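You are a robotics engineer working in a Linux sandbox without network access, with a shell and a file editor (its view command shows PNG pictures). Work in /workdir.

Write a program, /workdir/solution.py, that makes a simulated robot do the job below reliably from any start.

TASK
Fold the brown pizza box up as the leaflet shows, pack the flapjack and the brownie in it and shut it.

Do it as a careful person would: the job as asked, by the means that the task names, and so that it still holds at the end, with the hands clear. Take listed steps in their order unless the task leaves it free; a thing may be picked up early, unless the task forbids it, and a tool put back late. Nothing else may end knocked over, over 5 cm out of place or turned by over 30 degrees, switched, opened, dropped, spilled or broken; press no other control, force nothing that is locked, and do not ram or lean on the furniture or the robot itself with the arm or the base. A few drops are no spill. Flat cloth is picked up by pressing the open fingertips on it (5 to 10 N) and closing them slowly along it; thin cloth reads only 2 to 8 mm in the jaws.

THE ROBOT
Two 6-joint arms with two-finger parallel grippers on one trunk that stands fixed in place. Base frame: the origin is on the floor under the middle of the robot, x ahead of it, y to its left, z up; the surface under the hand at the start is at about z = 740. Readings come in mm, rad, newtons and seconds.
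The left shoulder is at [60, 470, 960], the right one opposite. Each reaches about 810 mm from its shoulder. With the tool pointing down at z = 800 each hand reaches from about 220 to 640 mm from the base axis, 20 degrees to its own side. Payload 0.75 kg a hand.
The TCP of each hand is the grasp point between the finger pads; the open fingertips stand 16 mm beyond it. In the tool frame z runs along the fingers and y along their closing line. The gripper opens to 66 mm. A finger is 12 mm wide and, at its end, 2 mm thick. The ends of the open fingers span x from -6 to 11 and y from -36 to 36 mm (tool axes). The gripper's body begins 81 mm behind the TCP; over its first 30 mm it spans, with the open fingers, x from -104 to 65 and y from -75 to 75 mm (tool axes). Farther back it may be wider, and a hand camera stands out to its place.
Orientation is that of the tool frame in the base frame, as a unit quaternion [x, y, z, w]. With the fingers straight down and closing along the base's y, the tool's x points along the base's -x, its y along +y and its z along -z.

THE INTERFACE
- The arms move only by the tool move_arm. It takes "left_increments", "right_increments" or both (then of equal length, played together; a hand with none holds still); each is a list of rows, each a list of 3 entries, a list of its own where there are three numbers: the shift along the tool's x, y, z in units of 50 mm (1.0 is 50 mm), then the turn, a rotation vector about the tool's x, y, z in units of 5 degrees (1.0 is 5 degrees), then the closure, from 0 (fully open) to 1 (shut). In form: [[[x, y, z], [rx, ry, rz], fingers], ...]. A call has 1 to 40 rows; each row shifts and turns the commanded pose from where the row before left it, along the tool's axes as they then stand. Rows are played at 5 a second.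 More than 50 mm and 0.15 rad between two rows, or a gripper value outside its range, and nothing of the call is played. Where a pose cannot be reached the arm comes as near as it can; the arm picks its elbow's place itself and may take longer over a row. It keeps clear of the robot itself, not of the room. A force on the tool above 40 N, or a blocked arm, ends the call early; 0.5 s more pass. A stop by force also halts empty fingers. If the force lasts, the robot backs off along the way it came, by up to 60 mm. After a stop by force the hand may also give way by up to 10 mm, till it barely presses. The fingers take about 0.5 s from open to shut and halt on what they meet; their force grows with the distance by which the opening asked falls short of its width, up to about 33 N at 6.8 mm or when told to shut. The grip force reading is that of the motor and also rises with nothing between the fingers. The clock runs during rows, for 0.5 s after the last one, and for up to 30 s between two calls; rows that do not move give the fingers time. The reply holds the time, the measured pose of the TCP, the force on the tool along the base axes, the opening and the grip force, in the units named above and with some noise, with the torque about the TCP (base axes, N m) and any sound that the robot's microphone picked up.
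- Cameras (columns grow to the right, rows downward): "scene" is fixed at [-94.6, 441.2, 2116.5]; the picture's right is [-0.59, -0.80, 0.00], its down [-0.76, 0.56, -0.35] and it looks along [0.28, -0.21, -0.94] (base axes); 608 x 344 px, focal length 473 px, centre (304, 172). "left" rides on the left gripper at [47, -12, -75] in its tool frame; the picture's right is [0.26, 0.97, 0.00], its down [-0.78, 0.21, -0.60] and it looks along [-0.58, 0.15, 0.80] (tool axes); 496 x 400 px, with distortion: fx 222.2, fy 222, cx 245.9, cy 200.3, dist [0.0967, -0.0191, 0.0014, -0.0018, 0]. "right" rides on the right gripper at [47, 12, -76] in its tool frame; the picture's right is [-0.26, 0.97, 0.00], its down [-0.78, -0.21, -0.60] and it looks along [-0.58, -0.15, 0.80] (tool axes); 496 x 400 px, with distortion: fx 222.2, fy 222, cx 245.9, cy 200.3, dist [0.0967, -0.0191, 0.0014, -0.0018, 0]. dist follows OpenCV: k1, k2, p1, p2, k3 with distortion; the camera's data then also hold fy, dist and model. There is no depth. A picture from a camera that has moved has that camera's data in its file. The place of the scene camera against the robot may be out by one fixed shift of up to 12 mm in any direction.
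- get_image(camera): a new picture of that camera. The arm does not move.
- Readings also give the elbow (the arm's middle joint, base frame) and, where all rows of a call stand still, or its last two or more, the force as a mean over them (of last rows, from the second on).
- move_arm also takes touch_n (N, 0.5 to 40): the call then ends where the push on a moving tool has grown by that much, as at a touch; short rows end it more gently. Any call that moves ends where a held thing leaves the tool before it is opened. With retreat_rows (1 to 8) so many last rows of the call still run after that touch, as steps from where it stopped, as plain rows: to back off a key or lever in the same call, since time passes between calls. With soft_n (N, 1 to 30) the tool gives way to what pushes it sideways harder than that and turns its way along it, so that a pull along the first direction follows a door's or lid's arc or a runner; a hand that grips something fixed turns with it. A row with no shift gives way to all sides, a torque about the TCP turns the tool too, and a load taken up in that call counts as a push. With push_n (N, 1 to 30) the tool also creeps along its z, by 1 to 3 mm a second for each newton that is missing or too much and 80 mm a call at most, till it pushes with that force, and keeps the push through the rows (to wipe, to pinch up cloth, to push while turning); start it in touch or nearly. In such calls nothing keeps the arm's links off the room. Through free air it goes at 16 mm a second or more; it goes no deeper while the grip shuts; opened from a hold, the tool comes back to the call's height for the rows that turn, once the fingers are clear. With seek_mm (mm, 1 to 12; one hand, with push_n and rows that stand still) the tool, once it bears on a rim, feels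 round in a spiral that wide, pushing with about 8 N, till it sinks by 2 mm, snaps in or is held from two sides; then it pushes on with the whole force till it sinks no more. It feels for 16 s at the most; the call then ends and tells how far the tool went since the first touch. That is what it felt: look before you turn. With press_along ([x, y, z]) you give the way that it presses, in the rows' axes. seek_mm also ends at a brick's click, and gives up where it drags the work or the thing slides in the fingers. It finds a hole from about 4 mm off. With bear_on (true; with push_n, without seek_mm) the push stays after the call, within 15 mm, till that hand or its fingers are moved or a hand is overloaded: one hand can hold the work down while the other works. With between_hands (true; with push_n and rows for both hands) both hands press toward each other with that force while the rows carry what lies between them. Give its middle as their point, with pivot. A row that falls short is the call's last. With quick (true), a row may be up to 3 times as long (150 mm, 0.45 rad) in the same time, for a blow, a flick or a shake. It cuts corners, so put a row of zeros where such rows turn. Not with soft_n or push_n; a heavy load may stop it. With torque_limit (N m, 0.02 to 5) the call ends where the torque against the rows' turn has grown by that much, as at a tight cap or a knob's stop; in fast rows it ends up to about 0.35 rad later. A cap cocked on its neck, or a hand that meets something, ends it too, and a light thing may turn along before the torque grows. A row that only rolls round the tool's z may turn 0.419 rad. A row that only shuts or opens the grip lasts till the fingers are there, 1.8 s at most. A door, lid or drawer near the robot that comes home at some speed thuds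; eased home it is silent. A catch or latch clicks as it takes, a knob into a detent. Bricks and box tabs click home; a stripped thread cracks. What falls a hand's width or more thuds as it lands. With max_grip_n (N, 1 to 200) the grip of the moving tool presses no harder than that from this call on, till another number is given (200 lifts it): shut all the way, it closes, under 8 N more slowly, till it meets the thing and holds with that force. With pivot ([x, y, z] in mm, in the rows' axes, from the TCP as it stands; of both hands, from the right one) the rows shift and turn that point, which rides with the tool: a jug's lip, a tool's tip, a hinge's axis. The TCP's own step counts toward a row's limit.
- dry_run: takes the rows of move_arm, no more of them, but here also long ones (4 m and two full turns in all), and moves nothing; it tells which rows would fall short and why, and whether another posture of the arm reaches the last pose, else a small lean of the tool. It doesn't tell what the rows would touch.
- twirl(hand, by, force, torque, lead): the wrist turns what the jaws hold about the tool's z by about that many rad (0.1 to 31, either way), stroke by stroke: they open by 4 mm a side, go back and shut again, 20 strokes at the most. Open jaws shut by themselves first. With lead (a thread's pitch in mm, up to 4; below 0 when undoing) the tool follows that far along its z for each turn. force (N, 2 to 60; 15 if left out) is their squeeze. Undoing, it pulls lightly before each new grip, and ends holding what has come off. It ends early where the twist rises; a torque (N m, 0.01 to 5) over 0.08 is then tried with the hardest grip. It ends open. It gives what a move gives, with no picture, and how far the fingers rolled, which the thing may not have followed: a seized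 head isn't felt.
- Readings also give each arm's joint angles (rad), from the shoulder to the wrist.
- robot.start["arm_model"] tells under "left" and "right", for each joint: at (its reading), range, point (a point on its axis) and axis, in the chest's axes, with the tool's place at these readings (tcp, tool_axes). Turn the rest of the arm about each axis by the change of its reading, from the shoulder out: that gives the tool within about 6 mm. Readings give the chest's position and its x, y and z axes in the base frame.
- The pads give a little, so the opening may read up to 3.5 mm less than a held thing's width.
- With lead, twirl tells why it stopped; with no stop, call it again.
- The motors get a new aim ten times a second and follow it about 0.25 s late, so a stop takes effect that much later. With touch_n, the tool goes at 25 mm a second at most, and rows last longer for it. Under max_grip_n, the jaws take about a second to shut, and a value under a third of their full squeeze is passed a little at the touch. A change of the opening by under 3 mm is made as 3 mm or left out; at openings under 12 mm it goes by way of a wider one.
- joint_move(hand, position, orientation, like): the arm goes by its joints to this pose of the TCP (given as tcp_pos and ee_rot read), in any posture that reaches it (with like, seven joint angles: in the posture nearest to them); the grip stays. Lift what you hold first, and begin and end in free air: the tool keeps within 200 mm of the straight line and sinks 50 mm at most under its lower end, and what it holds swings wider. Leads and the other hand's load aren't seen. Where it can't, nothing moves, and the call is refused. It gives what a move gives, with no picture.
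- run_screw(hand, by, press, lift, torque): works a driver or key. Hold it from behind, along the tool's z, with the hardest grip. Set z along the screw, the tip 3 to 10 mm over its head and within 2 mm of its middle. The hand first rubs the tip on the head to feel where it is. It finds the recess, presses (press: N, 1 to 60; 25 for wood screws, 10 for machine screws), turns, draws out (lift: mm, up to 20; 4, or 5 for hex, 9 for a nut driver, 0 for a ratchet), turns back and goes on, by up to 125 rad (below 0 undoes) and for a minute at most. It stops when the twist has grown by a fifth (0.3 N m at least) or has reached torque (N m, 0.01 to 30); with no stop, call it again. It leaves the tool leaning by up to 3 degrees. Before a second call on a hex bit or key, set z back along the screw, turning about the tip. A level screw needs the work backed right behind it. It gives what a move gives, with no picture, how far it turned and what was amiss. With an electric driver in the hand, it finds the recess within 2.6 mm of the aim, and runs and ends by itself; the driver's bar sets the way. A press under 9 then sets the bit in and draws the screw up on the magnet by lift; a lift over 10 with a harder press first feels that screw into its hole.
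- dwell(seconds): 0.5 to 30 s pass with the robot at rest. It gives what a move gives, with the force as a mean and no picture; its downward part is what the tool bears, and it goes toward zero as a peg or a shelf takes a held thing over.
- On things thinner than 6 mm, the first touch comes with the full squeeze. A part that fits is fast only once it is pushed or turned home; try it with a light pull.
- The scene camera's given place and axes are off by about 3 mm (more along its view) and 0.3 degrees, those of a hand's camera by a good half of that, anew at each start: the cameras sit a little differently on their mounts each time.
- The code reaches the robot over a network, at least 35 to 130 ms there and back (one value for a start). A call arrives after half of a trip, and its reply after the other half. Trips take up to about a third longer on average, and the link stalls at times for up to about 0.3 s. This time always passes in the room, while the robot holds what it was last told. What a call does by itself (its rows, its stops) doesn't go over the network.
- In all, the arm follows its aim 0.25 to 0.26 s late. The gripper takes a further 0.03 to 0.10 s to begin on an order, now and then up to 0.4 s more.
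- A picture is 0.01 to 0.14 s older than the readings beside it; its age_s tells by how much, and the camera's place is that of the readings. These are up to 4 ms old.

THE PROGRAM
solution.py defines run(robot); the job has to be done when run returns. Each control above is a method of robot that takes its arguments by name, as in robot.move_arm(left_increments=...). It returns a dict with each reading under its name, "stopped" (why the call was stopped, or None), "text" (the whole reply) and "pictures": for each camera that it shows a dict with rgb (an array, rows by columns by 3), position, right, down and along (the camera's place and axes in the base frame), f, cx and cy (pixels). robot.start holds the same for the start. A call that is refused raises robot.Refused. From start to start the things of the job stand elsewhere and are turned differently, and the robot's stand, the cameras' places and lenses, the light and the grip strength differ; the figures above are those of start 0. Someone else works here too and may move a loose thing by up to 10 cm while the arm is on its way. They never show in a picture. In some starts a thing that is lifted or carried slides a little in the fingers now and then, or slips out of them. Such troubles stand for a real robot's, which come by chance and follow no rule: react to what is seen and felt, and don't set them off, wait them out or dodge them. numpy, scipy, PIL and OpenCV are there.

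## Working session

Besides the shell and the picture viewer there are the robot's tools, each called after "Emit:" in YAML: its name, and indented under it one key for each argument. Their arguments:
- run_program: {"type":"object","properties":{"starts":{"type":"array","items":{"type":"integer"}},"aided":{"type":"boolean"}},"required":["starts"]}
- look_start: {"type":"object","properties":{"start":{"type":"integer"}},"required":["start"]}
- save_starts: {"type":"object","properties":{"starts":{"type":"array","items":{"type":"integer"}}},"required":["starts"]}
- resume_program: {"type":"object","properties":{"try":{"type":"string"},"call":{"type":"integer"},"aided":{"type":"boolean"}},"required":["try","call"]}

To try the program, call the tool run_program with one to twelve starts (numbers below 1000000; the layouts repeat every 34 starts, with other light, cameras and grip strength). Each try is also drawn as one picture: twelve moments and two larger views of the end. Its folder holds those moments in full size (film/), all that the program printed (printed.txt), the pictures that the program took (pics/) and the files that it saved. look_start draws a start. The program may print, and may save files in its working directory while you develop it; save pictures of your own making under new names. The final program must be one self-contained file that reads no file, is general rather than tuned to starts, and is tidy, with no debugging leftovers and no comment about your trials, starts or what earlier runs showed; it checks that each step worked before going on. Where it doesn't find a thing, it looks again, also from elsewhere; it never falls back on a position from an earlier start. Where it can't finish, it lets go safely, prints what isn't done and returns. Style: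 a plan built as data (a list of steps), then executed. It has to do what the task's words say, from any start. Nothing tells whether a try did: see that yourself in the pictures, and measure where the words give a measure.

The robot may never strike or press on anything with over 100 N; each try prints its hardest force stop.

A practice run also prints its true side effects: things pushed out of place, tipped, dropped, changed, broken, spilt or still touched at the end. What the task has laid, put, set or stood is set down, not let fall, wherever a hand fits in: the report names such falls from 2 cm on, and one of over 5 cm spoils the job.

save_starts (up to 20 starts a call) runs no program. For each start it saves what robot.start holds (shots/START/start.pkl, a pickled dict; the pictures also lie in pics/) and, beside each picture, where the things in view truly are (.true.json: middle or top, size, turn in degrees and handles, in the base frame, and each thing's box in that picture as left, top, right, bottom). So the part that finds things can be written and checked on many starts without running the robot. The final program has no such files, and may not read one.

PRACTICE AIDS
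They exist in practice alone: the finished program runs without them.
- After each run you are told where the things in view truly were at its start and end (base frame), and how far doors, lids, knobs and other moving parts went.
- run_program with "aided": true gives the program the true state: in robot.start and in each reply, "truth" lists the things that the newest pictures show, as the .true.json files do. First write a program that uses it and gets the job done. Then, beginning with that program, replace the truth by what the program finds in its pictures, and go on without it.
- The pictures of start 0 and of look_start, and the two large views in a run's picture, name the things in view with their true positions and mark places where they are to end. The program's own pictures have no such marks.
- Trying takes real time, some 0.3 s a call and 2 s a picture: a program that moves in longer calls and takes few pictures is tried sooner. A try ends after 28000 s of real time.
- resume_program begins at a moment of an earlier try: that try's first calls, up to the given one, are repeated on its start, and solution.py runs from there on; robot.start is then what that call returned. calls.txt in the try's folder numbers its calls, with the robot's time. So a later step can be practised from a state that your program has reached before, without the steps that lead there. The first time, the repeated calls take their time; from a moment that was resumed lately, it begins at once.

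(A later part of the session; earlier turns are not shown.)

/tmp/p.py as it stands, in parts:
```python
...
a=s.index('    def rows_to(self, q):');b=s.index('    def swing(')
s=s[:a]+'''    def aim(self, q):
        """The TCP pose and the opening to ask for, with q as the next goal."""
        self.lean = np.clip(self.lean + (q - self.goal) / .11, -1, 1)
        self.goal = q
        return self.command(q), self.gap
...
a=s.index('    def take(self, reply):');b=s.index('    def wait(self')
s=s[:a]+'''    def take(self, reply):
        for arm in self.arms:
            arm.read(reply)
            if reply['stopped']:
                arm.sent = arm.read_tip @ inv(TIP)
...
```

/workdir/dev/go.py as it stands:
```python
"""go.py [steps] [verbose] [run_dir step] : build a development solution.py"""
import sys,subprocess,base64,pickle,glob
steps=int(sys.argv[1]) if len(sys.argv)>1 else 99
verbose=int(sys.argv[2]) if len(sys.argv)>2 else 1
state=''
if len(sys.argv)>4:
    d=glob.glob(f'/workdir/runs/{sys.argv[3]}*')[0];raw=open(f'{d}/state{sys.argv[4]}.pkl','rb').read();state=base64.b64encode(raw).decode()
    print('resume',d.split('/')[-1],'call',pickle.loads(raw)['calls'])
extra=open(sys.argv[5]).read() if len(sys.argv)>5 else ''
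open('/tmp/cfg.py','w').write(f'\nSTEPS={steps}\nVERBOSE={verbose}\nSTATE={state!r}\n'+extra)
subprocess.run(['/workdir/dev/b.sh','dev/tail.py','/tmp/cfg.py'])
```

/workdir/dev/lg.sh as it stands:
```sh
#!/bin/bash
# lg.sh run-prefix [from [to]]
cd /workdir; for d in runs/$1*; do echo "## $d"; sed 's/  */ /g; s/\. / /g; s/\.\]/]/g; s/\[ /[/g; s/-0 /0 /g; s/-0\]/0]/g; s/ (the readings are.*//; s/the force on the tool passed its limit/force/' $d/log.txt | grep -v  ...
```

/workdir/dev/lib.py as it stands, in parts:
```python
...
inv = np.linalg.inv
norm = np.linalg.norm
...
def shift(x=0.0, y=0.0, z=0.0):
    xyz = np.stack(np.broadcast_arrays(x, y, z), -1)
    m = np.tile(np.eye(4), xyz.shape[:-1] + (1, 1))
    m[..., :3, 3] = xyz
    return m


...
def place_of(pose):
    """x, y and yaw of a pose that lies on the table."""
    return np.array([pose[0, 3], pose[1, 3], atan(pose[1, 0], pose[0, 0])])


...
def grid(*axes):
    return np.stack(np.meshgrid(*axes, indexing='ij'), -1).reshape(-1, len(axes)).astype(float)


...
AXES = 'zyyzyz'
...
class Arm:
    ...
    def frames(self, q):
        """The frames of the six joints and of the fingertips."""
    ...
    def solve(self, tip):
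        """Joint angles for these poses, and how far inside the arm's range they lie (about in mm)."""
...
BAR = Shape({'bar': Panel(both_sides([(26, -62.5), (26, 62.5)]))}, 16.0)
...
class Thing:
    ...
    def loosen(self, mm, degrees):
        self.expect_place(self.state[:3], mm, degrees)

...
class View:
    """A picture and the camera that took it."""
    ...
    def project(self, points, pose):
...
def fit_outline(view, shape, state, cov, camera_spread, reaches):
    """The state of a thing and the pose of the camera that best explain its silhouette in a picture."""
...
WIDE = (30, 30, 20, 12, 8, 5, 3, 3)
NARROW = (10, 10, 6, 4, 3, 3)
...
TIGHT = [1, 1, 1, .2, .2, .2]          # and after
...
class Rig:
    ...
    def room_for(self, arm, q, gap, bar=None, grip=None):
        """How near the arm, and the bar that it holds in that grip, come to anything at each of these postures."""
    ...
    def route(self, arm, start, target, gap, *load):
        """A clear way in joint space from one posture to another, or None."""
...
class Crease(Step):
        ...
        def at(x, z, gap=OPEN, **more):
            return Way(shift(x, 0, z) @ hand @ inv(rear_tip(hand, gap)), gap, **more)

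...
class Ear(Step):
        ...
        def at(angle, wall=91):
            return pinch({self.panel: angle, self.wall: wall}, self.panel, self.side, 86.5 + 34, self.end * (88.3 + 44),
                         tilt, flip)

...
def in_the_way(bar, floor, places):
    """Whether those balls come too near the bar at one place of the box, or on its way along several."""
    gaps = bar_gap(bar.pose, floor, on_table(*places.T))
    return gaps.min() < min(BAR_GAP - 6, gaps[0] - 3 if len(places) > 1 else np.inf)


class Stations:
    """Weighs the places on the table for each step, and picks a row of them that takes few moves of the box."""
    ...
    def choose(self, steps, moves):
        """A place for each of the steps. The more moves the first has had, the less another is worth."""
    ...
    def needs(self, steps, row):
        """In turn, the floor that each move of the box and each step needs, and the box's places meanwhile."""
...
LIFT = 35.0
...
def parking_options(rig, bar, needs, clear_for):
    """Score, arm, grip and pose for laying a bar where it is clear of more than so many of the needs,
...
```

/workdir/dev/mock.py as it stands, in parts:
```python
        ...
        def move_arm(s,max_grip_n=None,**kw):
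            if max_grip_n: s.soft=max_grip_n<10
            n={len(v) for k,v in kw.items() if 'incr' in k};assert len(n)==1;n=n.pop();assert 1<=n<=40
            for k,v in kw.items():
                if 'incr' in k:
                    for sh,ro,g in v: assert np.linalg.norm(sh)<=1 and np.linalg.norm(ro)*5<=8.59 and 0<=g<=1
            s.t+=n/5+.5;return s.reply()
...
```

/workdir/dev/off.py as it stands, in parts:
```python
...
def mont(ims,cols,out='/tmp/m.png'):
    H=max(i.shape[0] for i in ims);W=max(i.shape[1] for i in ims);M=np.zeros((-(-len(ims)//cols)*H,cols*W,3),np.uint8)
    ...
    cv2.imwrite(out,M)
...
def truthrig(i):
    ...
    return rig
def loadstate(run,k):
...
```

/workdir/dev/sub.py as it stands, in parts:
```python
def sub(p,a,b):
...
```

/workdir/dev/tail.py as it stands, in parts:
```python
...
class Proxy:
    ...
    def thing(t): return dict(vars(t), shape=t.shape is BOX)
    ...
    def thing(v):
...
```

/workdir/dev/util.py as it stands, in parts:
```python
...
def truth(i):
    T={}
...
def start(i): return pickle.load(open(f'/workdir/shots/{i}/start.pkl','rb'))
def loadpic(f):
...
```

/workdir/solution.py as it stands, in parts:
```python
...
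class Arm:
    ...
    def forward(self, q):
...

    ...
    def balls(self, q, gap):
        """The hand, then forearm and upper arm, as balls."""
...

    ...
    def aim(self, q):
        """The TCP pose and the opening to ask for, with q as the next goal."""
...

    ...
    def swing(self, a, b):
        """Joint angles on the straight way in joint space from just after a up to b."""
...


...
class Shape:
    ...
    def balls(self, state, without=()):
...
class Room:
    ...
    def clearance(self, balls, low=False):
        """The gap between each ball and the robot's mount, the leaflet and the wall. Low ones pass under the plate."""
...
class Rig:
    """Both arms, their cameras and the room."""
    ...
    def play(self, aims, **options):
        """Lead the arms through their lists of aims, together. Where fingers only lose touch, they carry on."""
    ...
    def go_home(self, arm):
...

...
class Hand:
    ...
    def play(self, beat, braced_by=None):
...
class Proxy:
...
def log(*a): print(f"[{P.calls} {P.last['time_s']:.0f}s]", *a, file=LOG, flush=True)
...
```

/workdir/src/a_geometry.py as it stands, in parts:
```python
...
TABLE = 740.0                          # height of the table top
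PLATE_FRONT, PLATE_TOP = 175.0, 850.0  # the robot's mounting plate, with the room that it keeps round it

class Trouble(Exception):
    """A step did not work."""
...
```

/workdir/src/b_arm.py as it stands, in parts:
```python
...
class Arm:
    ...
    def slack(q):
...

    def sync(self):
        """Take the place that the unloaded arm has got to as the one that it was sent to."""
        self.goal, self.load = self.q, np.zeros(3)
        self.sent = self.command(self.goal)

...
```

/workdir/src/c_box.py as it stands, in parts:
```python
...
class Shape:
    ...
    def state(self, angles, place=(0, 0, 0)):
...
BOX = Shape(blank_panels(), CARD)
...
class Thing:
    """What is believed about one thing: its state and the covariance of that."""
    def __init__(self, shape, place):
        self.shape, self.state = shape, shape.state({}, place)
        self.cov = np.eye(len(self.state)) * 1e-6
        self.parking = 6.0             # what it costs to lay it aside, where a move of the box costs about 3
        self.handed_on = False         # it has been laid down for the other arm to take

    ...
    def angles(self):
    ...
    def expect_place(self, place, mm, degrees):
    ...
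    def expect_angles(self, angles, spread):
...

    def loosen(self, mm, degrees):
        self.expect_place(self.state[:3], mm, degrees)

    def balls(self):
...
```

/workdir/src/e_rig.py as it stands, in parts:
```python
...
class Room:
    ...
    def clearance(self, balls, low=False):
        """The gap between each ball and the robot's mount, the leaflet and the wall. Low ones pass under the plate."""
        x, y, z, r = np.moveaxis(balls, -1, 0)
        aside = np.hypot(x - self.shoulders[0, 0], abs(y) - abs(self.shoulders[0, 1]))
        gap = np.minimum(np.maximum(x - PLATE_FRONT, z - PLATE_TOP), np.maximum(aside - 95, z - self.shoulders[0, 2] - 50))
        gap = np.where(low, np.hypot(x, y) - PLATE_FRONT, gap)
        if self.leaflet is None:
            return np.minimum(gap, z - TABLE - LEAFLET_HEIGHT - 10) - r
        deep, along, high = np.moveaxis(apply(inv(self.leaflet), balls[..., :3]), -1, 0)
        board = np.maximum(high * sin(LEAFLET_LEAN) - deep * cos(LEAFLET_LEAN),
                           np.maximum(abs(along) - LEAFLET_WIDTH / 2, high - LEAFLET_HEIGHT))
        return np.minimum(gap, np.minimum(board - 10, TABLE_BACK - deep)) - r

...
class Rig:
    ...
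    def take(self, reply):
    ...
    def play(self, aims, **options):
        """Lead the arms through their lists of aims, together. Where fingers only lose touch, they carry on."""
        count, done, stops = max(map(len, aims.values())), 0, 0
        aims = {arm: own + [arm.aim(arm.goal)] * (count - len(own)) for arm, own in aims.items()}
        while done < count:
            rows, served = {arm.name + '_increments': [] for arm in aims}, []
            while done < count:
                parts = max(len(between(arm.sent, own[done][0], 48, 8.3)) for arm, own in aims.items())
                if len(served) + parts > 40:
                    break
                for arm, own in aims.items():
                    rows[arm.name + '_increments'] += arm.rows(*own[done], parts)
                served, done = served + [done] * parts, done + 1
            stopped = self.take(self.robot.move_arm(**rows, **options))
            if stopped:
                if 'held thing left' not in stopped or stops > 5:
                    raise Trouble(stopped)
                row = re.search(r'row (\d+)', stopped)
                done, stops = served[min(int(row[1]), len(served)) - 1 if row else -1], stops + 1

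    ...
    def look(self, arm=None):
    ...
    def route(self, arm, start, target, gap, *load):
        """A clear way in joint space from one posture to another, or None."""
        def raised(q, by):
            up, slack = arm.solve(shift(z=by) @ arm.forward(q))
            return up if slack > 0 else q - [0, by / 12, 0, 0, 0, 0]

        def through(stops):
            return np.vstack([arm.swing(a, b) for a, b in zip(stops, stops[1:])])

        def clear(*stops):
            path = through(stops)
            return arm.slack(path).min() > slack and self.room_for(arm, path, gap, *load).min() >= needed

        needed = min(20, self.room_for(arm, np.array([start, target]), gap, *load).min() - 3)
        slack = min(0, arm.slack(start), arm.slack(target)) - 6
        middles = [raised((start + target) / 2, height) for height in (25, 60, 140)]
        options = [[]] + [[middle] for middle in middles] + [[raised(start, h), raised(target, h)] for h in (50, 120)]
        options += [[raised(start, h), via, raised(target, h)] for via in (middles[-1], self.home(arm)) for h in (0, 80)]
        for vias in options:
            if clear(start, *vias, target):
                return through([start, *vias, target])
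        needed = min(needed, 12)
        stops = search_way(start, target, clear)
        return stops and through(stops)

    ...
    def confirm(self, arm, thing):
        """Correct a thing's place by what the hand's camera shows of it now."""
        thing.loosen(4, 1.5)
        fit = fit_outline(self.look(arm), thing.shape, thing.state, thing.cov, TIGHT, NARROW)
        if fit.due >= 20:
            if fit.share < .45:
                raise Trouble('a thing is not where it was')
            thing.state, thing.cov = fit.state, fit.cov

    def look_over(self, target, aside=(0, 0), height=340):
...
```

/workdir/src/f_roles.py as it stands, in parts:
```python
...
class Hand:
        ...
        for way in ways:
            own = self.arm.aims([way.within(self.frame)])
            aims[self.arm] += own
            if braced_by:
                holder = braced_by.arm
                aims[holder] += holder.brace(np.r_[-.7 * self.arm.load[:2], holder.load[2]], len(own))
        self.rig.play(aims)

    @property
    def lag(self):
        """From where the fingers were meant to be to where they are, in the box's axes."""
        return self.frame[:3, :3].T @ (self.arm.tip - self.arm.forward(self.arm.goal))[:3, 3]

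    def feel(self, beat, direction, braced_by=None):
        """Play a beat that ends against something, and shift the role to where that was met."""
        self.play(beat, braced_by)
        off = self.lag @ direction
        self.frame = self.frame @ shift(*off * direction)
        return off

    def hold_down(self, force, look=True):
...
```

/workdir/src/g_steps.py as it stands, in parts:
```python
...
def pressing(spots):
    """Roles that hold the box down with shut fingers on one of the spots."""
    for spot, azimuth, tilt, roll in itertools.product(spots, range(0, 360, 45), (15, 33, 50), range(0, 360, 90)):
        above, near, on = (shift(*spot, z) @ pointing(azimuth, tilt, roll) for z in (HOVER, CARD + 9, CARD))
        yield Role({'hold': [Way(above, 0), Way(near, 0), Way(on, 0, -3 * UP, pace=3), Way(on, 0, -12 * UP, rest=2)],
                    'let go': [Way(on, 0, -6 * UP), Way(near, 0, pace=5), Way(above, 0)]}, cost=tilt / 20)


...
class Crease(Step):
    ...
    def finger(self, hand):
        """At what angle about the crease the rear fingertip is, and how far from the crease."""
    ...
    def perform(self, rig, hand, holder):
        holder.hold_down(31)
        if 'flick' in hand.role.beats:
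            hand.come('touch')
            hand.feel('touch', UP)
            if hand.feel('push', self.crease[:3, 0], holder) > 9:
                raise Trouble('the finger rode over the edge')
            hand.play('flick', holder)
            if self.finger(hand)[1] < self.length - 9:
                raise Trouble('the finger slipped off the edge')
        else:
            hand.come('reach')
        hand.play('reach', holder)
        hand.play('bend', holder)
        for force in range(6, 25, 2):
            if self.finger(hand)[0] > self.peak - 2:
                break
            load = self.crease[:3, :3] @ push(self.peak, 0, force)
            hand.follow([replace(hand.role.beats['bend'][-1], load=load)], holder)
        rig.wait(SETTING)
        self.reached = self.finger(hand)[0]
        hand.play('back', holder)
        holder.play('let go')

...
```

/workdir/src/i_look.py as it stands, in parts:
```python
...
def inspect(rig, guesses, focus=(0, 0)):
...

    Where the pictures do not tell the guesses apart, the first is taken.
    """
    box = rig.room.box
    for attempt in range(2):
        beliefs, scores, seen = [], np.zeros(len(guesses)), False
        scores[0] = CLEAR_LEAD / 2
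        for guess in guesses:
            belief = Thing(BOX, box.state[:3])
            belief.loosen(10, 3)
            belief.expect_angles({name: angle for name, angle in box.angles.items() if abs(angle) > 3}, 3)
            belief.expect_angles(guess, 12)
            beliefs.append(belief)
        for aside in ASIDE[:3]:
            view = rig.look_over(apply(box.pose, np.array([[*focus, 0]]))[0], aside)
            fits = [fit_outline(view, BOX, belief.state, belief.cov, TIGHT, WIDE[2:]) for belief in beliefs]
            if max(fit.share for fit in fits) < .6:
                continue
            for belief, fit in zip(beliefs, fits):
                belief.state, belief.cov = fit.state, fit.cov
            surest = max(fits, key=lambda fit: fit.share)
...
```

```bash
cd /workdir; ls runs/055_start12 runs/055_start12/pics | head -80; sed -n '395,402p' runs/055_start12/calls.txt | cut -c1-300
```

```text
runs/055_start12:
calls.txt
film
film.png
log.txt
pics
printed.txt
solution.py
state10.pkl
state11.pkl
state12.pkl
state7.pkl
state8.pkl
state9.pkl

runs/055_start12/pics:
267_right.json
267_right.png
274_right.json
274_right.png
278_left.json
278_left.png
281_right.json
281_right.png
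293_right.json
293_right.png
297_right.json
297_right.png
301_left.json
301_left.png
309_left.json
309_left.png
312_left.json
312_left.png
316_right.json
316_right.png
323_right.json
323_right.png
326_right.json
326_right.png
330_left.json
330_left.png
340_left.json
340_left.png
343_right.json
343_right.png
350_right.json
350_right.png
355_left.json
355_left.png
361_right.json
361_right.png
374_left.json
374_left.png
377_left.json
377_left.png
380_left.json
380_left.png
382_scene.json
382_scene.png
384_right.json
384_right.png
387_left.json
387_left.png
390_right.json
390_right.png
397_right.json
397_right.png
400_right.json
400_right.png
405_left.json
405_left.png
419_left.json
419_left.png
422_right.json
422_right.png
428_right.json
428_right.png
433_right.json
433_right.png
395 1111.4 s get_image
396 1114.4 s move_arm
397 1117.8 s move_arm
398 1117.9 s get_image
399 1119.1 s move_arm
400 1121.0 s move_arm
401 1123.8 s move_arm
402 1127.3 s move_arm
```

```bash
cd /workdir; cat runs/055_start12/pics/387_left.json | head -c 600; echo; grep -n get_image runs/055_start12/calls.txt | tail -32 | tr '\n' ';'; ls runs/055_start12/pics/*.png | wc -l;  ls runs/055_start12/pics/*.png | tail -22 | xargs -n1 basename | tr '\n' ' '
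```

```text
{"position": [456.2, 197.6, 1072.6], "right": [-0.4753, 0.8787, -0.0458], "down": [0.8337, 0.4664, 0.2959], "along": [0.2813, 0.1024, -0.9542], "f": 222.2, "cx": 245.9, "cy": 200.3, "fy": 222.0, "dist": [0.0967, -0.0191, 0.0014, -0.0018, 0], "model": "radial", "age_s": 0.042}
325:325 956.7 s get_image;328:328 962.9 s get_image;331:331 968.4 s get_image;333:333 971.2 s get_image;335:335 975.1 s get_image;338:338 982.6 s get_image;341:341 989.9 s get_image;348:348 1004.9 s get_image;351:351 1014.0 s get_image;356:356 1022.2 s get_image;369:369 1059.9 s get_image;372:372 1066.9 s get_image;378:378 1078.1 s get_image;382:382 1085.0 s get_image;385:385 1091.5 s get_image;388:388 1098.5 s get_image;395:395 1111.4 s get_image;398:398 1117.9 s get_image;404:404 1130.3 s get_image;407:407 1137.2 s get_image;414:414 1150.1 s get_image;417:417 1156.7 s get_image;420:420 1162.6 s get_image;423:423 1169.5 s get_image;430:430 1182.4 s get_image;433:433 1188.9 s get_image;436:436 1194.9 s get_image;439:439 1201.9 s get_image;446:446 1214.8 s get_image;449:449 1221.3 s get_image;452:452 1227.2 s get_image;454:454 1230.2 s get_image;50
419_left.png 422_right.png 428_right.png 433_right.png 436_right.png 439_right.png 446_right.png 449_right.png 455_right.png 459_right.png 466_right.png 469_right.png 472_right.png 475_right.png 482_right.png 485_right.png 488_right.png 492_right.png 499_right.png 502_right.png 505_right.png 507_scene.png 
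```

```bash
cd /workdir; cat >> dev/off.py <<'EOF'
def picfile(run,call):
    d=glob.glob(f'/workdir/runs/{run}*')[0];calls=[int(l.split()[0]) for l in open(d+'/calls.txt') if 'get_image' in l]
    files=sorted(glob.glob(d+'/pics/*.png'),key=lambda f:int(f.split('/')[-1].split('_')[0]))
    return files[-(len(calls)-calls.index(call))]
def picc(run,call,rig):
    f=picfile(run,call);return View(util.loadpic(f),{a.name:a for a in rig.arms}.get(f[:-4].split('_')[-1]))
EOF
cat > /tmp/a.py <<'EOF'
from off import *
mont([cv2.imread(picfile('055',c)) for c in (378,382,398,404,417,454)],3)
EOF
./py /tmp/a.py
```

```text
(no output)
```

View /tmp/m.png

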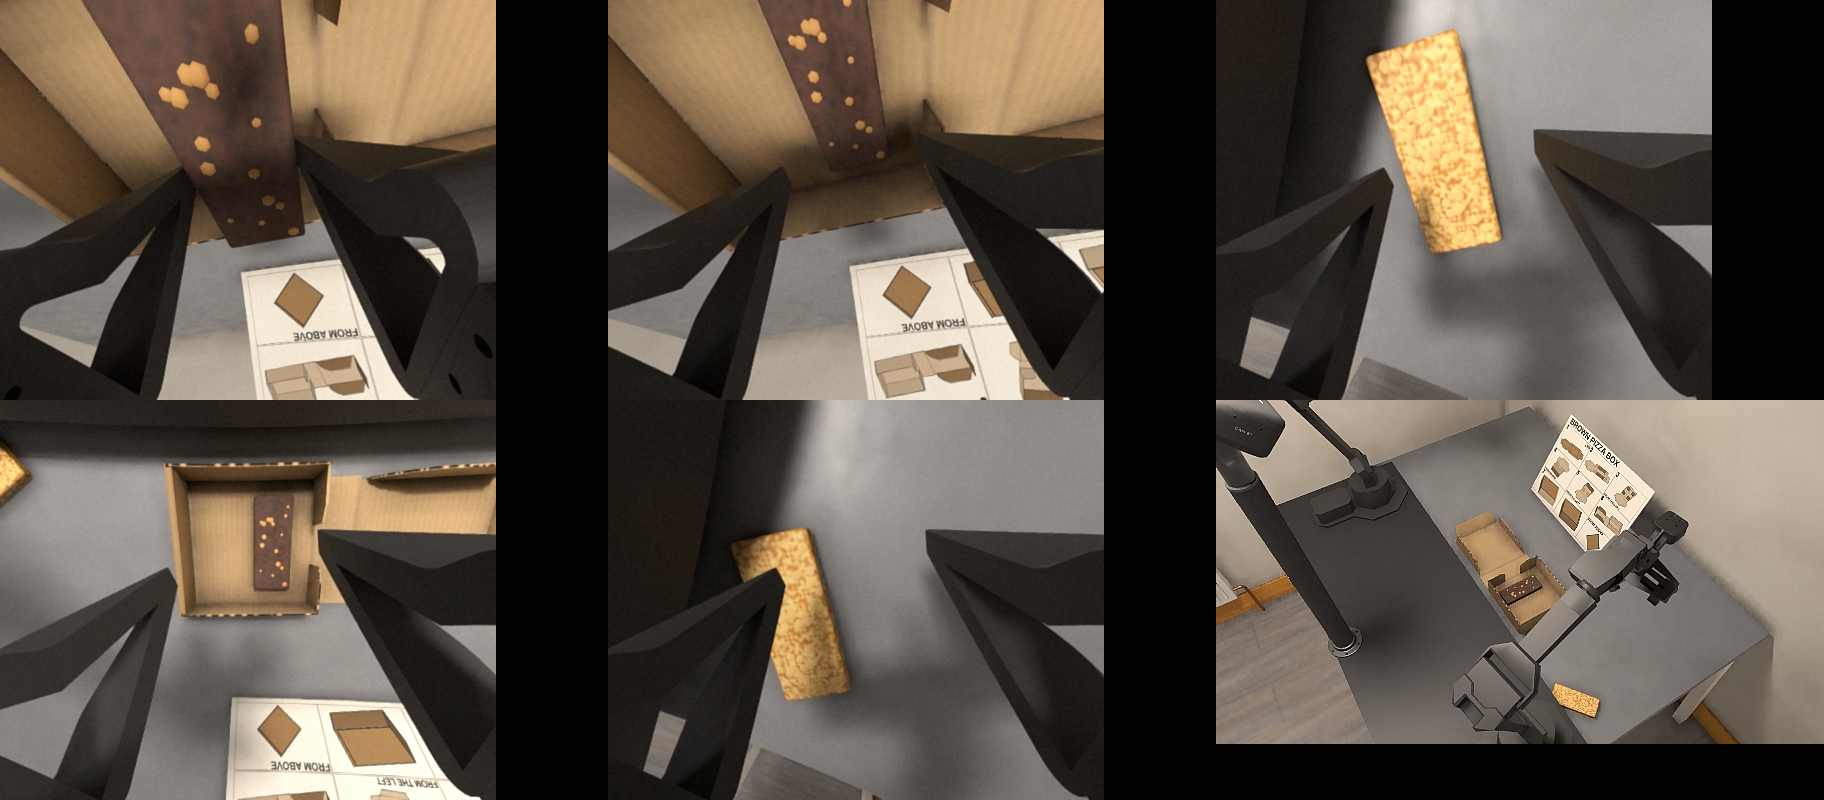

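```bash
cd /workdir; grep -h "fy=\|fx=\|park\|survey" runs/054_start12/log.txt runs/055_start12/log.txt | cut -c1-200; cat > /tmp/a.py <<'EOF'
from off import *
rig,plan=loadstate('055',12)
print([b.state for b in rig.room.bars])
v=picc('055',398,rig);b=rig.room.bars[0]
b.loosen(4,1.5)
for reaches in (NARROW,WIDE):
  for mm in (4,30):
    b.loosen(mm,mm/3)
    f=fit_outline(v,BAR,b.state,b.cov,TIGHT,reaches);print(f.state,f.hits,f.due)
print(v.pose)
EOF
./py /tmp/a.py
```

```text
[31 83s] survey err [-6.  1.  1.]  [array([ 441., -264.,  -76.]), array([ 253., -358.,   38.])] x=330 y=9 fx=257 fy=-355 fz=748 fyaw=-143 bx=443 by=-264 bz=748 byaw=-76
[43 135s]   park at [ 624. -336.  -60.] False 
[398 1118s]    r confirm [ 249. -364.   38.] fx=252 fy=-376
[400 1121s]   TROUBLE in take_bar: stopped in row 5 (right hand): the force on the tool passed its limit at 41 N (the readings are from after the stop); the commanded pose is now the measured one fx=2
[array([ 252.9, -357.9,   37.7,   -0. ])]
[ 249.3 -363.7   37.9   -0. ] 64 64
[ 249.  -364.2   37.9   -0. ] 64 64
[ 249.3 -363.7   37.9   -0. ] 64 64
[ 249.  -364.2   37.9   -0. ] 64 64
[[   0.9    0.4    0.   263.8]
 [   0.4   -0.9   -0.3 -338.1]
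 [  -0.1    0.3   -1.   892.9]
 [   0.     0.     0.     1. ]]
```

```bash
cd /workdir; dev/lg.sh 054_start32 | head -30; cat > /tmp/a.py <<'EOF'
from off import *
rig=truthrig(32);arm=rig.arms[0]
def amp(arm,q):
    fr=arm.frames(q);at=np.array([f[:3,3] for f in fr]);ax=np.array([f[:3,'xyz'.index(a)] for f,a in zip(fr,AXES)])
    J=np.vstack([np.cross(ax,(at[6]-at[:6])/1000).T,ax.T]);M=inv(J.T)[:3]*[0.4,2.3,2,0.3,0.3,0.1]
    S=grid(*[(-1,1)]*6);return norm(S@M.T,axis=1).max()
for q2 in (15,20,25,30,35,40,50,70,90):
    r=[]
    for q4 in (27,35,50,80):
        q=np.array([0,40-q2/2,q2,0,q4,0.]);r.append(amp(arm,q))
    w=(arm.frames(q)[3])[:3,3]-arm.shoulder
    print(q2,np.array(r),norm(w))
print(arm.bend,arm.upper,arm.fore)
EOF
./py /tmp/a.py
```

```text
## runs/054_start32
[33 101s] survey err [-1 -2 0] [array([498., 28., 6]), array([358., -37., 43])] x=263 y=238 yaw=41 fx=357 fy=-34 fz=748 fyaw=-137 bx=496 by=30 bz=748 byaw=-174
[33 101s] == 0 fold up the right wall
[34 134s] sync left [-1 -8 8 1 0 0]
[35 134s] l confirm [494 27 6] 
[39 142s] took w46.4 f3.2 bz=784
[41 157s] STOPPED stopped in row 12 (left hand): force at 40 N
[41 157s] > stops so far: 1, the hardest at 40 N
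[41 157s] TROUBLE in park: stopped in row 12 (left hand): force at 40 N
[42 160s] > heard: thud
[46 171s] inspect err [-2 -2 0] | bx=397 by=782 bz=748 byaw=45 btilt=0
[48 180s] TROUBLE in confirm: a thing is not where it was 
[52 189s] inspect err [-2 -2 0] | 
[54 199s] TROUBLE in confirm: a thing is not where it was 
[58 208s] inspect err [-2 -2 0] | 
[60 217s] TROUBLE in confirm: a thing is not where it was 
[64 226s] inspect err [-2 -2 0] | 
FAILED Traceback (most recent call last):
 File "solution.py", line 2246, in run
 carry_out(rig, stations, plan); plan.pop(0)
 ~~~~~~~~~^^^^^^^^^^^^^^^^^^^^^
 File "solution.py", line 2123, in carry_out
 raise Trouble(f'could not {step.title}')
<run_path>.Trouble: could not fold up the right wall

[65 226s] end 
15 [330.9 330.9 330.9 330.9] 605.5704191057788
20 [142.3 142.2 142.2 142.2] 604.1266248046732
25 [90.8 90.8 90.7 90.7] 601.532950023696
30 [66.8 66.8 66.7 66.7] 597.7943333866031
35 [52.9 52.9 52.9 52.9] 592.9178936478621
40 [44.  43.9 43.9 43.9] 586.9129161872759
50 [33.1 33.  33.  32.9] 571.5652130010313
70 [22.7 22.6 22.6 22.5] 527.9714479804816
90 [18.  17.9 17.8 17.7] 468.33818641921425
11.237710132149482 305.87842356073435 300.0184994296185
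```

```bash
cd /workdir; cat > /tmp/e.py <<'EOF'
def run(robot):
    global P
    P = Proxy(robot); rig = Rig(P)
    for arm in rig.arms:
        rig.go_home(arm)
    for arm in rig.arms:
      for rise in (0, 1):
        def post(q2): return np.array([10 * arm.side if rise else 20*arm.side, (62 if not rise else 35) - q2 / 2 - 5, q2, 0, 60 if not rise else 80, 0.])
        rig.play({arm: [arm.aim(q) for q in arm.swing(arm.goal, post(70))]})
        out = []
        for q2 in (60, 50, 45, 40, 35, 30, 26, 30, 35, 40, 45, 50, 60):
            try: rig.play({arm: [arm.aim(q) for q in np.linspace(arm.goal, post(q2), 3)[1:]]})
            except Trouble: out.append('S')
            out.append(f'{arm.q[2]:.0f}:{norm(arm.force):.0f}')
        log(arm.name, rise, arm.tip[:3, 3], ' '.join(out))
      rig.go_home(arm)
EOF
python3 dev/go.py 99 1 >/dev/null; cat /tmp/e.py >> solution.py; cat > /tmp/a.py <<'EOF'
from off import *
rig=truthrig(32)
for arm in rig.arms:
  for rise in (0,1):
    for q2 in (70,26):
        q=np.array([10 * arm.side if rise else 20*arm.side, (62 if not rise else 35) - q2 / 2 - 5, q2, 0, 60 if not rise else 80, 0.]);print(arm.forward(q)[:3,3],rig.room.clearance(arm.balls(q,66)[:-5]).min())
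EOF
./py /tmp/a.py
```

```text
[ 590.3  663.  1012.5] -118.07707348465624
[ 713.3  707.8 1094.5] -199.3413915658009
[ 478.3  543.8 1211.3] 64.42702266845413
[ 579.5  561.6 1327.2] -7.026549525260862
[ 590.3 -663.  1012.6] 165.69888651457904
[ 713.3 -707.8 1094.5] 120.2645570778065
[ 478.3 -543.8 1211.3] 218.09134404237443
[ 579.5 -561.6 1327.2] 183.52149715852556
```

Emit:
run_program:
  starts: [12,24]

```text
start 12: the program ran to its end; ended at 69 s after 60 calls; force stops 0; side effects: none; picture: runs/058_start12/film.png
truly, at the start (base frame, mm): brown pizza box middle [330.0, 9.0, 741.0], turned 0.0 degrees; flapjack middle [257.0, -355.0, 748.0], turned -143.0 degrees; brown pizza box inside top [330.0, 11.0, 743.0], turned 0.0 degrees; brownie middle [443.0, -264.0, 748.0], turned -76.0 degrees; brown pizza box back wall middle [329.0, 129.0, 741.0], turned to -0.0 degrees (shut 90.0, open 0.0); brown pizza box right side middle [445.0, 10.0, 741.0], turned to -0.0 degrees (shut 90.0, open 0.0); brown pizza box right back ear middle [444.0, 127.0, 741.0], turned to 0.0 degrees (shut 90.0, open 0.0); brown pizza box left side middle [214.0, 9.0, 741.0], turned to 0.0 degrees (shut 90.0, open 0.0); brown pizza box left back ear middle [214.0, 126.0, 741.0], turned to 0.0 degrees (shut 90.0, open 0.0); brown pizza box front wall middle [330.0, -111.0, 741.0], turned to -0.0 degrees (shut 90.0, open 0.0); brown pizza box lid middle [329.0, 244.0, 741.0], turned to 0.0 degrees (shut 90.0, open 0.0); brown pizza box right front ear middle [445.0, -108.0, 741.0], turned to -0.0 degrees (shut 90.0, open 0.0); brown pizza box wall top middle [330.0, -143.0, 741.0], turned to -0.0 degrees (shut 90.0, open 0.0); brown pizza box right lid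 wing middle [433.0, 248.0, 741.0], turned to 0.0 degrees (shut 90.0, open 0.0); brown pizza box left front ear middle [215.0, -109.0, 741.0], turned to -0.0 degrees (shut 90.0, open 0.0); brown pizza box left lid wing middle [224.0, 248.0, 741.0], turned to 0.0 degrees (shut 90.0, open 0.0)
truly, at the end (base frame, mm): brown pizza box middle [330.0, 9.0, 741.0], turned 0.0 degrees; flapjack middle [257.0, -355.0, 748.0], turned -143.0 degrees; brown pizza box inside top [330.0, 11.0, 743.0], turned 0.0 degrees; brownie middle [443.0, -264.0, 748.0], turned -76.0 degrees; brown pizza box lid flap middle [328.0, 355.0, 741.0], turned to 0.0 degrees (shut 90.0, open 0.0)
truly, parts that move: brown pizza box back wall turns from 90 (shut) to 0 (open) degrees: -0 at the start, -0 to -0 on the way, -0 at the end; brown pizza box right side turns from 90 (shut) to 0 (open) degrees: -0 at the start, -0 to -0 on the way, -0 at the end; brown pizza box right back ear turns from 90 (shut) to 0 (open) degrees: 0 at the start, 0 to 0 on the way, 0 at the end; brown pizza box left side turns from 90 (shut) to 0 (open) degrees: 0 at the start, 0 to 0 on the way, 0 at the end; brown pizza box left back ear turns from 90 (shut) to 0 (open) degrees: 0 at the start, 0 to 0 on the way, 0 at the end; brown pizza box front wall turns from 90 (shut) to 0 (open) degrees: -0 at the start, -0 to -0 on the way, -0 at the end; brown pizza box lid turns from 90 (shut) to 0 (open) degrees: 0 at the start, 0 to 0 on the way, 0 at the end; brown pizza box right front ear turns from 90 (shut) to 0 (open) degrees: -0 at the start, -0 to -0 on the way, -0 at the end

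start 24: the program ran to its end; ended at 70 s after 60 calls; force stops 0; side effects: none; picture: runs/058_start24/film.png
truly, at the start (base frame, mm): brown pizza box middle [468.0, 274.0, 741.0], turned 10.0 degrees; flapjack middle [387.0, -24.0, 748.0], turned 71.0 degrees; brown pizza box inside top [468.0, 276.0, 743.0], turned 10.0 degrees; brownie middle [613.0, -176.0, 748.0], turned 118.0 degrees; brown pizza box left side middle [355.0, 254.0, 741.0], turned to 0.0 degrees (shut 90.0, open 0.0); brown pizza box left back ear middle [334.0, 369.0, 741.0], turned to 0.0 degrees (shut 90.0, open 0.0); brown pizza box left front ear middle [376.0, 138.0, 741.0], turned to -0.0 degrees (shut 90.0, open 0.0); brown pizza box back wall middle [447.0, 392.0, 741.0], turned to -0.0 degrees (shut 90.0, open 0.0); brown pizza box front wall middle [490.0, 156.0, 741.0], turned to -0.0 degrees (shut 90.0, open 0.0); brown pizza box left lid wing middle [323.0, 490.0, 741.0], turned to 0.0 degrees (shut 90.0, open 0.0); brown pizza box inner wall middle [501.0, 93.0, 741.0], turned to -0.0 degrees (shut 90.0, open 0.0); brown pizza box wall top middle [496.0, 124.0, 741.0], turned to -0.0 degrees (shut 90.0, open 0.0); brown pizza box lid middle [426.0, 506.0, 741.0], turned to 0.0 degrees (shut 90.0, open 0.0); brown pizza box right side middle [582.0, 295.0, 741.0], turned to -0.0 degrees (shut 90.0, open 0.0); brown pizza box right back ear middle [561.0, 410.0, 741.0], turned to 0.0 degrees (shut 90.0, open 0.0); brown pizza box right front ear middle [603.0, 179.0, 741.0], turned to -0.0 degrees (shut 90.0, open 0.0)
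truly, at the end (base frame, mm): brown pizza box middle [468.0, 274.0, 741.0], turned 10.0 degrees; flapjack middle [387.0, -24.0, 748.0], turned 71.0 degrees; brown pizza box inside top [468.0, 276.0, 743.0], turned 10.0 degrees; brownie middle [613.0, -176.0, 748.0], turned 118.0 degrees; brown pizza box left back ear middle [334.0, 369.0, 741.0], turned to 0.0 degrees (shut 90.0, open 0.0); brown pizza box left lid wing middle [323.0, 490.0, 741.0], turned to 0.0 degrees (shut 90.0, open 0.0)
truly, parts that move: brown pizza box left side turns from 90 (shut) to 0 (open) degrees: 0 at the start, 0 to 0 on the way, 0 at the end; brown pizza box left back ear turns from 90 (shut) to 0 (open) degrees: 0 at the start, 0 to 0 on the way, 0 at the end; brown pizza box left front ear turns from 90 (shut) to 0 (open) degrees: -0 at the start, -0 to -0 on the way, -0 at the end; brown pizza box back wall turns from 90 (shut) to 0 (open) degrees: -0 at the start, -0 to -0 on the way, -0 at the end; brown pizza box front wall turns from 90 (shut) to 0 (open) degrees: -0 at the start, -0 to -0 on the way, -0 at the end; brown pizza box left lid wing turns from 90 (shut) to 0 (open) degrees: 0 at the start, 0 to 0 on the way, 0 at the end; brown pizza box inner wall turns from 90 (shut) to 0 (open) degrees: -0 at the start, -0 to -0 on the way, -0 at the end; brown pizza box wall top turns from 90 (shut) to 0 (open) degrees: -0 at the start, -0 to -0 on the way, -0 at the end
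```

```bash
cd /workdir; dev/lg.sh 058
```

```text
## runs/058_start12
[16 20s] left 0 [629 675 1029] 61:4 51:5 46:6 41:6 36:5 32:5 27:7 31:7 37:2 41:6 46:5 50:5 60:4
[30 35s] left 1 [506 544 1235] 60:4 51:5 47:3 41:4 37:3 33:5 28:4 33:6 38:5 42:4 47:6 52:4 63:4
[45 52s] right 0 [630 -681 1028] 58:4 47:4 42:6 34:1 31:7 26:2 18:4 27:6 33:7 37:7 44:5 49:6 59:5
[59 67s] right 1 [512 -550 1239] 59:4 49:4 44:2 39:4 33:5 28:5 22:4 30:1 35:5 39:5 44:5 50:5 60:5
## runs/058_start24
[16 21s] left 0 [628 677 1034] 59:4 49:4 45:5 39:6 33:6 29:5 24:5 29:6 35:7 40:3 45:5 49:6 59:5
[30 36s] left 1 [508 546 1243] 60:4 50:5 44:5 39:4 35:5 28:3 23:1 30:5 35:5 40:5 44:5 49:4 60:4
[45 53s] right 0 [624 -679 1030] 60:5 50:5 45:6 41:5 36:6 31:5 27:6 31:5 37:7 41:6 46:6 51:5 61:4
[59 68s] right 1 [507 -549 1240] 61:3 51:4 46:4 41:0 37:5 33:3 29:5 33:5 38:2 43:5 47:5 52:5 61:3
```

```bash
cd /workdir; cat > /tmp/a.py <<'EOF'
from off import *
rig,plan=loadstate('054_start32',0)
st=Stations(rig);needs=st.needs(plan,st.choose(plan,0))
print(place_of(rig.room.leaflet))
for bar in rig.room.bars:
    clashes=[k for k,n in enumerate(needs) if in_the_way(bar,*n)]
    if not clashes: continue
    opts=sorted(parking_options(rig,bar,needs,clashes[0]),key=lambda o:-o[0])
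    _,arm,grip,target=opts[0]
    s,e=(arm.solve(shift(z=LIFT)@p@grip)[0] for p in (bar.pose,target))
    print(arm.name,place_of(target),s,e,[ (a.name,a.q) for a in rig.arms])
    path=rig.route(arm,s,e,0,bar,grip)
    for k,q in enumerate(path):
        if k%3==0 or k>48:
            b=arm.balls(q,0);print(k,q,arm.forward(q)[:3,3],round(rig.room_for(arm,q[None],0,bar,grip)[0]),round(rig.room.clearance(b[:-5]).min()),round(rig.room.clearance(b[-4:]).min()))
    break
EOF
./py /tmp/a.py; ls runs/054_start32/film
```

```text
[340. 476.  45.]
left [200. 800. -90.] [-41.1  57.1  50.5 -15.7  58.6  49. ] [  57.5   25.7  111.2   20.8   55.9 -136.2] [('left', array([ -9.2, -25.3,  94.7,  -1.4,  85.3,   1.4])), ('right', array([  9.9, -25. ,  95.2,   0.4,  85.1,   3.8]))]
0 [-39.6  55.   51.7 -13.4  58.8  41.5] [512.5  45.8 794.7] 48 148 -51
3 [-35.1  48.8  55.2  -6.4  59.2  18.9] [552.3 102.5 837.3] 89 132 -44
6 [-30.6  42.5  58.7   0.6  59.7  -3.7] [584.  164.3 880.9] 90 90 -38
9 [-26.1  36.2  62.2   7.6  60.2 -26.2] [606.7 230.  925.3] 60 60 -33
12 [-21.6  29.9  65.7  14.6  60.7 -48.8] [619.8 298.4 970.3] 52 52 -28
15 [-17.   23.6  69.2  21.6  61.2 -71.4] [ 622.6  368.2 1015.8] 21 23 -25
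18 [-12.5  17.4  72.7  28.5  61.7 -93.9] [ 614.6  437.6 1061.6] 12 45 -22
21 [  -8.    11.1   76.2   35.5   62.1 -116.5] [ 595.4  504.9 1107.4] -13 47 -20
24 [  -0.9    7.4   79.3   37.3   65.3 -130.1] [ 560.5  580.  1117.8] -27 18 -19
27 [  11.5    8.7   81.6   28.8   73.9 -125.7] [ 497.8  659.1 1064. ] -29 -11 -19
30 [  22.9    9.4   86.1   27.3   76.7 -121.7] [ 430.2  728.2 1026.1] -37 -37 -19
33 [  32.2    8.8   95.1   39.9   68.2 -118.3] [ 365.2  811.5 1005. ] -47 -47 -19
36 [  41.6    8.1  104.    52.6   59.6 -114.9] [292.7 870.9 985.8] -39 -39 -19
39 [  48.4   15.7  107.1   39.    58.  -124. ] [250.7 852.7 885.9] -27 -27 -21
42 [  55.3   23.2  110.2   25.3   56.4 -133.1] [211.2 815.4 803.9] -37 1 -25
00_0s.png
01_12s.png
02_30s.png
03_46s.png
04_67s.png
05_85s.png
06_94s.png
07_134s.png
08_154s.png
09_181s.png
10_217s.png
11_226s.png
```

```bash
cd /workdir; cat > /tmp/a.py <<'EOF'
from off import *
ims=[]
for i in (32,12):
    s=util.start(i);v=View(s['pictures']['scene']);im=cv2.resize(v.rgb.astype(np.uint8)[:,:,::-1],None,fx=1.6,fy=1.6)
    for y in range(400,801,50):
        for z,c in ((835,(0,0,255)),(790,(0,255,0))):
            p=v.project(np.array([[160.,y,z]]),v.pose)[0]*1.6;cv2.circle(im,(int(p[0]),int(p[1])),2,c,-1)
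    ims.append(im)
mont(ims,2)
EOF
./py /tmp/a.py
```

```text
(no output)
```

View /tmp/m.png

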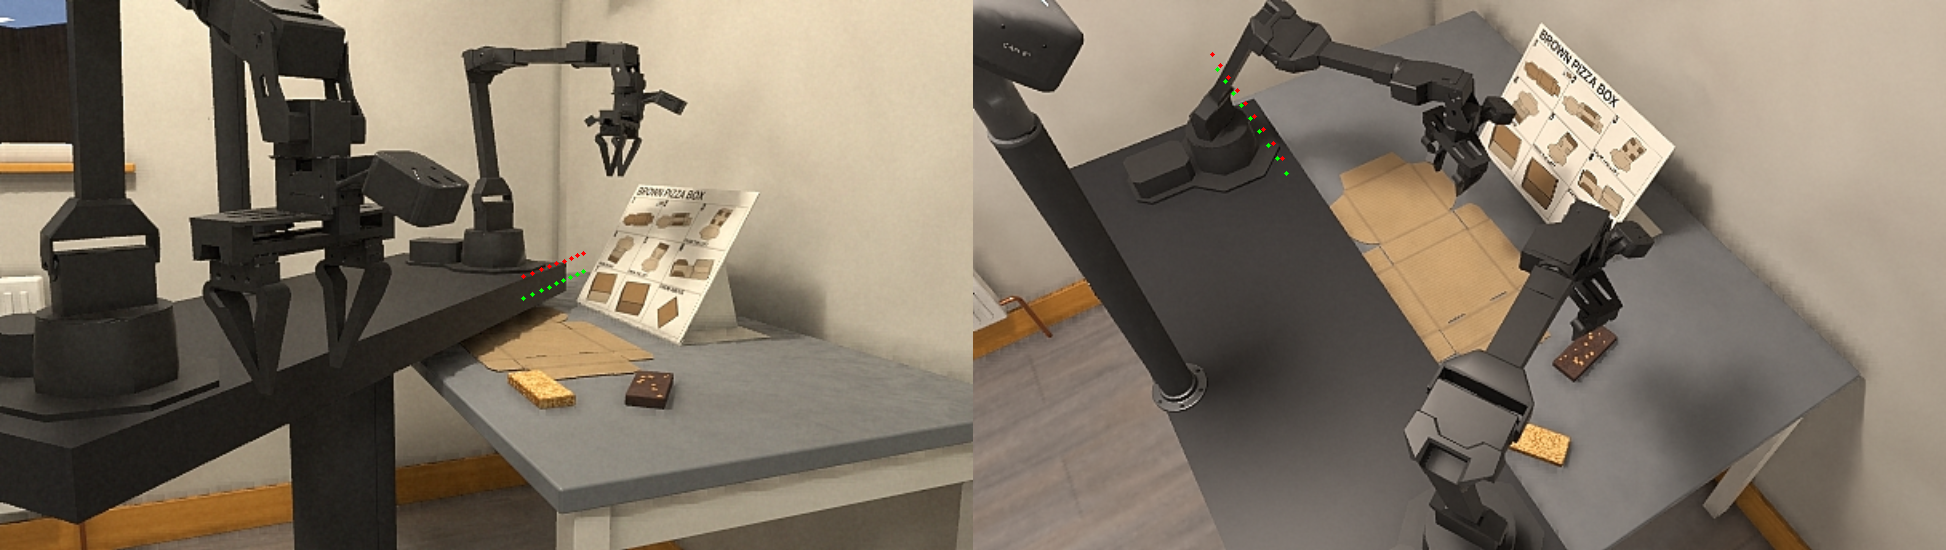

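```bash
cd /workdir
cat > /tmp/a.py <<'EOF'
from sub import sub
sub('a_geometry.py',"""PLATE_FRONT, PLATE_TOP = 175.0, 850.0  # the robot's mounting plate, with the room that it keeps round it""",
"""PLATE_FRONT, PLATE_TOP, PLATE_END = 175.0, 850.0, 675.0      # the robot's mounting plate, with some room round it""")
sub('e_rig.py',"""        gap = np.minimum(np.maximum(x - PLATE_FRONT, z - PLATE_TOP), np.maximum(aside - 95, z - self.shoulders[0, 2] - 50))
""","""        plate = np.max([x - PLATE_FRONT, z - PLATE_TOP, abs(y) - PLATE_END], 0)
        gap = np.minimum(plate, np.maximum(aside - 95, z - self.shoulders[0, 2] - 50))
""")
sub('e_rig.py',"""            path = through(stops)
            return arm.slack(path).min() > slack and self.room_for(arm, path, gap, *load).min() >= needed

        needed = min(20, self.room_for(arm, np.array([start, target]), gap, *load).min() - 3)
""","""            path = through(stops)
            near_ends = (at_ends + cdist(path, [start, target]) / 2).min(1)
            needed = np.maximum(margin, np.minimum(near_ends, 6))
            return arm.slack(path).min() > slack and (self.room_for(arm, path, gap, *load) >= needed).all()

        at_ends = self.room_for(arm, np.array([start, target]), gap, *load) - 3
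        margin = min(20, *at_ends)
""")
sub('e_rig.py',"        needed = min(needed, 12)\n","        margin = min(margin, 12)\n")
sub('e_rig.py',"""        thing.loosen(4, 1.5)
        fit = fit_outline(self.look(arm), thing.shape, thing.state, thing.cov, TIGHT, NARROW)
        if fit.due >= 20:
            if fit.share < .45:
                raise Trouble('a thing is not where it was')
            thing.state, thing.cov = fit.state, fit.cov
""","""        first = thing.state[:2].copy()
        for _ in range(3):
            belief = thing.roughly(4, 1.5, 6)
            fit = fit_outline(self.look(arm), thing.shape, belief.state, belief.cov, TIGHT, NARROW)
            if fit.due < 20:
                return
            if fit.share < .45 or norm(fit.state[:2] - first) > 16:
                break
            thing.expect_place(fit.state[:3], 2, 1)
            if norm(fit.state[:2] - belief.state[:2]) < 2.5:
                return
        raise Trouble('a thing is not where it was')
""")
sub('e_rig.py','''"""Correct a thing's place by what the hand's camera shows of it now."""''','''"""Correct a thing's place by what the hand's camera shows, till a picture needs no correction."""''')
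sub('e_rig.py',"""            stopped = self.take(self.robot.move_arm(**rows, **options))
            if stopped:
                if 'held thing left' not in stopped or stops > 5:
""","""            carrying = any(arm.holds_bar for arm in aims)
            stopped = self.take(self.robot.move_arm(**rows, **options))
            if stopped:
                if 'held thing left' not in stopped or carrying or stops > 5:
""")
sub('b_arm.py',"""    def sync(self):""","""    @property
    def holds_bar(self):
        return self.gap == 0 and 40 < self.width < 57

    def sync(self):""")
sub('c_box.py',"""    def loosen(self, mm, degrees):
        self.expect_place(self.state[:3], mm, degrees)
""","""    def roughly(self, mm, degrees, fold_degrees=0):
        \"\"\"The same belief, but less sure of the place and of the creases that are folded.\"\"\"
        belief = Thing(self.shape, self.state[:3])
        belief.expect_place(self.state[:3], mm, degrees)
        belief.expect_angles({name: angle for name, angle in self.angles.items() if abs(angle) > 3}, fold_degrees)
        return belief
""")
sub('c_box.py',"""        self.parking = 6.0 ""","""        self.lost = False              # it may lie elsewhere
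        self.parking = 6.0 """)
sub('i_look.py',"""            belief = Thing(BOX, box.state[:3])
            belief.loosen(10, 3)
            belief.expect_angles({name: angle for name, angle in box.angles.items() if abs(angle) > 3}, 3)
            belief.expect_angles(guess, 12)
""","""            belief = box.roughly(10, 3, 3)
            belief.expect_angles(guess, 12)
""")
sub('f_roles.py' if 0 else 'g_steps.py',"""    for spot, azimuth, tilt, roll in itertools.product(spots, range(0, 360, 45), (15, 33, 50), range(0, 360, 90)):
""","""    stances = [(tilt, roll) for tilt in (15, 33, 50) for roll in range(0, 360, 90 if tilt < 40 else 180)]
    for spot, azimuth, (tilt, roll) in itertools.product(spots, range(0, 360, 45), stances):
""")
sub('g_steps.py',"cost=tilt / 20)","cost=(tilt / 25) ** 2)")
sub('g_steps.py',"""            if self.finger(hand)[1] < self.length - 9:
                raise Trouble('the finger slipped off the edge')
""","""            if not 5 < self.finger(hand)[0] < 110:
                raise Trouble('the finger slipped off the edge')
""")
EOF
./py /tmp/a.py; grep -n "loosen" src/* dev/*.py | head; cat dev/sub.py; cat dev/mock.py
```

```text
dev/lib.py:443:    def loosen(self, mm, degrees):
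dev/lib.py:932:        thing.loosen(4, 1.5)
dev/lib.py:1794:            belief.loosen(10, 3)
def sub(p,a,b):
    p=p if p.startswith('/') else '/workdir/src/'+p
    s=open(p).read();assert s.count(a)==1,(p,s.count(a),a);open(p,'w').write(s.replace(a,b))
"""mock.py layout... : run solution.py (development build) on an ideal kinematic robot"""
import sys,os,runpy,time,pickle,util,numpy as np
os.makedirs('/tmp/mock',exist_ok=True)
src=open('/workdir/solution.py').read()
for i in map(int,sys.argv[1:]):
    os.makedirs(f'/tmp/mock/{i}',exist_ok=True);os.chdir(f'/tmp/mock/{i}')
    G={'__name__':'sol'};import types;m=types.ModuleType('sol');sys.modules['sol']=m;G=m.__dict__
    tail=src.index('# ======================================================== development only')
    exec(src[:tail],G)
    class Mock:
        start=util.start(i%34);t=0;soft=False;rows=0
        def reply(s):
            r={'stopped':None,'text':'heard: click' if s.click else '','time_s':s.t}
            for a in s.rig.arms:
                p=a.forward(a.goal)@G['inv'](G['TIP'])
                r.update({a.name+'_tcp_pos':p[:3,3],a.name+'_ee_rot':G['Rotation'].from_matrix(p[:3,:3]).as_quat(),a.name+'_grip_width':max(a.gap,51 if s.soft else 1.8) if a.gap==0 else a.gap,a.name+'_wrist_force':[0,0,0],a.name+'_grasp_force':0})
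            return r
        click=False
        def move_arm(s,max_grip_n=None,**kw):
            if max_grip_n: s.soft=max_grip_n<10
            n={len(v) for k,v in kw.items() if 'incr' in k};assert len(n)==1;n=n.pop();assert 1<=n<=40
            for k,v in kw.items():
                if 'incr' in k:
                    for sh,ro,g in v: assert np.linalg.norm(sh)<=1 and np.linalg.norm(ro)*5<=8.59 and 0<=g<=1
            s.t+=n/5+.5;return s.reply()
        def dwell(s,seconds): s.t+=seconds;return s.reply()
        def get_image(s,camera): return {'pictures':{camera:s.start['pictures'][camera]}}
    M=Mock()
    def survey(rig):
        M.rig=rig;l,b,bars=pickle.load(open('/workdir/dev/rooms.pkl','rb'))[i%34]
        for a in sorted(rig.arms,key=lambda a:-a.tip[2,3]): rig.go_home(a)
        rig.room.leaflet=l;rig.room.box=G['Thing'](G['BOX'],b);rig.room.bars=[G['Thing'](G['BAR'],p) for p in bars]
    rnd=np.random.default_rng(i)
    def inspect(rig,guesses,focus=(0,0),*a,**k):
        box=rig.room.box;rig.look_over(G['apply'](box.pose,np.array([[*focus,0]]))[0])
        box.expect_angles(guesses[0],1)
        if guesses==[{}]: box.expect_place(box.state[:3]+rnd.normal(size=3)*[3,3,1],1,1)
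    G['survey']=survey;G['inspect']=inspect;G['Rig'].confirm=lambda *a,**k:None
    if os.path.exists('/workdir/dev/mock_extra.py'): exec(open('/workdir/dev/mock_extra.py').read(),G)
    exec(src[tail:],G);G['VERBOSE']=0
    t=time.time();G['run'](M);G['LOG'].close()
    L=open('log.txt').read()
    print(i,'FAIL' if 'FAILED' in L else 'done',f'cpu {time.time()-t:.0f} robot {M.t:.0f}s calls {G["P"].calls}',*(f'{k} {L.count("  "+k+" ")}' for k in('slide','park','nudge','TROUBLE')),flush=True)
    for l in [l for l in L.splitlines() if 'TROUBLE' in l][:3]: print('    ',l[:150])
    if 'FAILED' in L: print('    ',L[L.index('FAILED'):][-300:])
```

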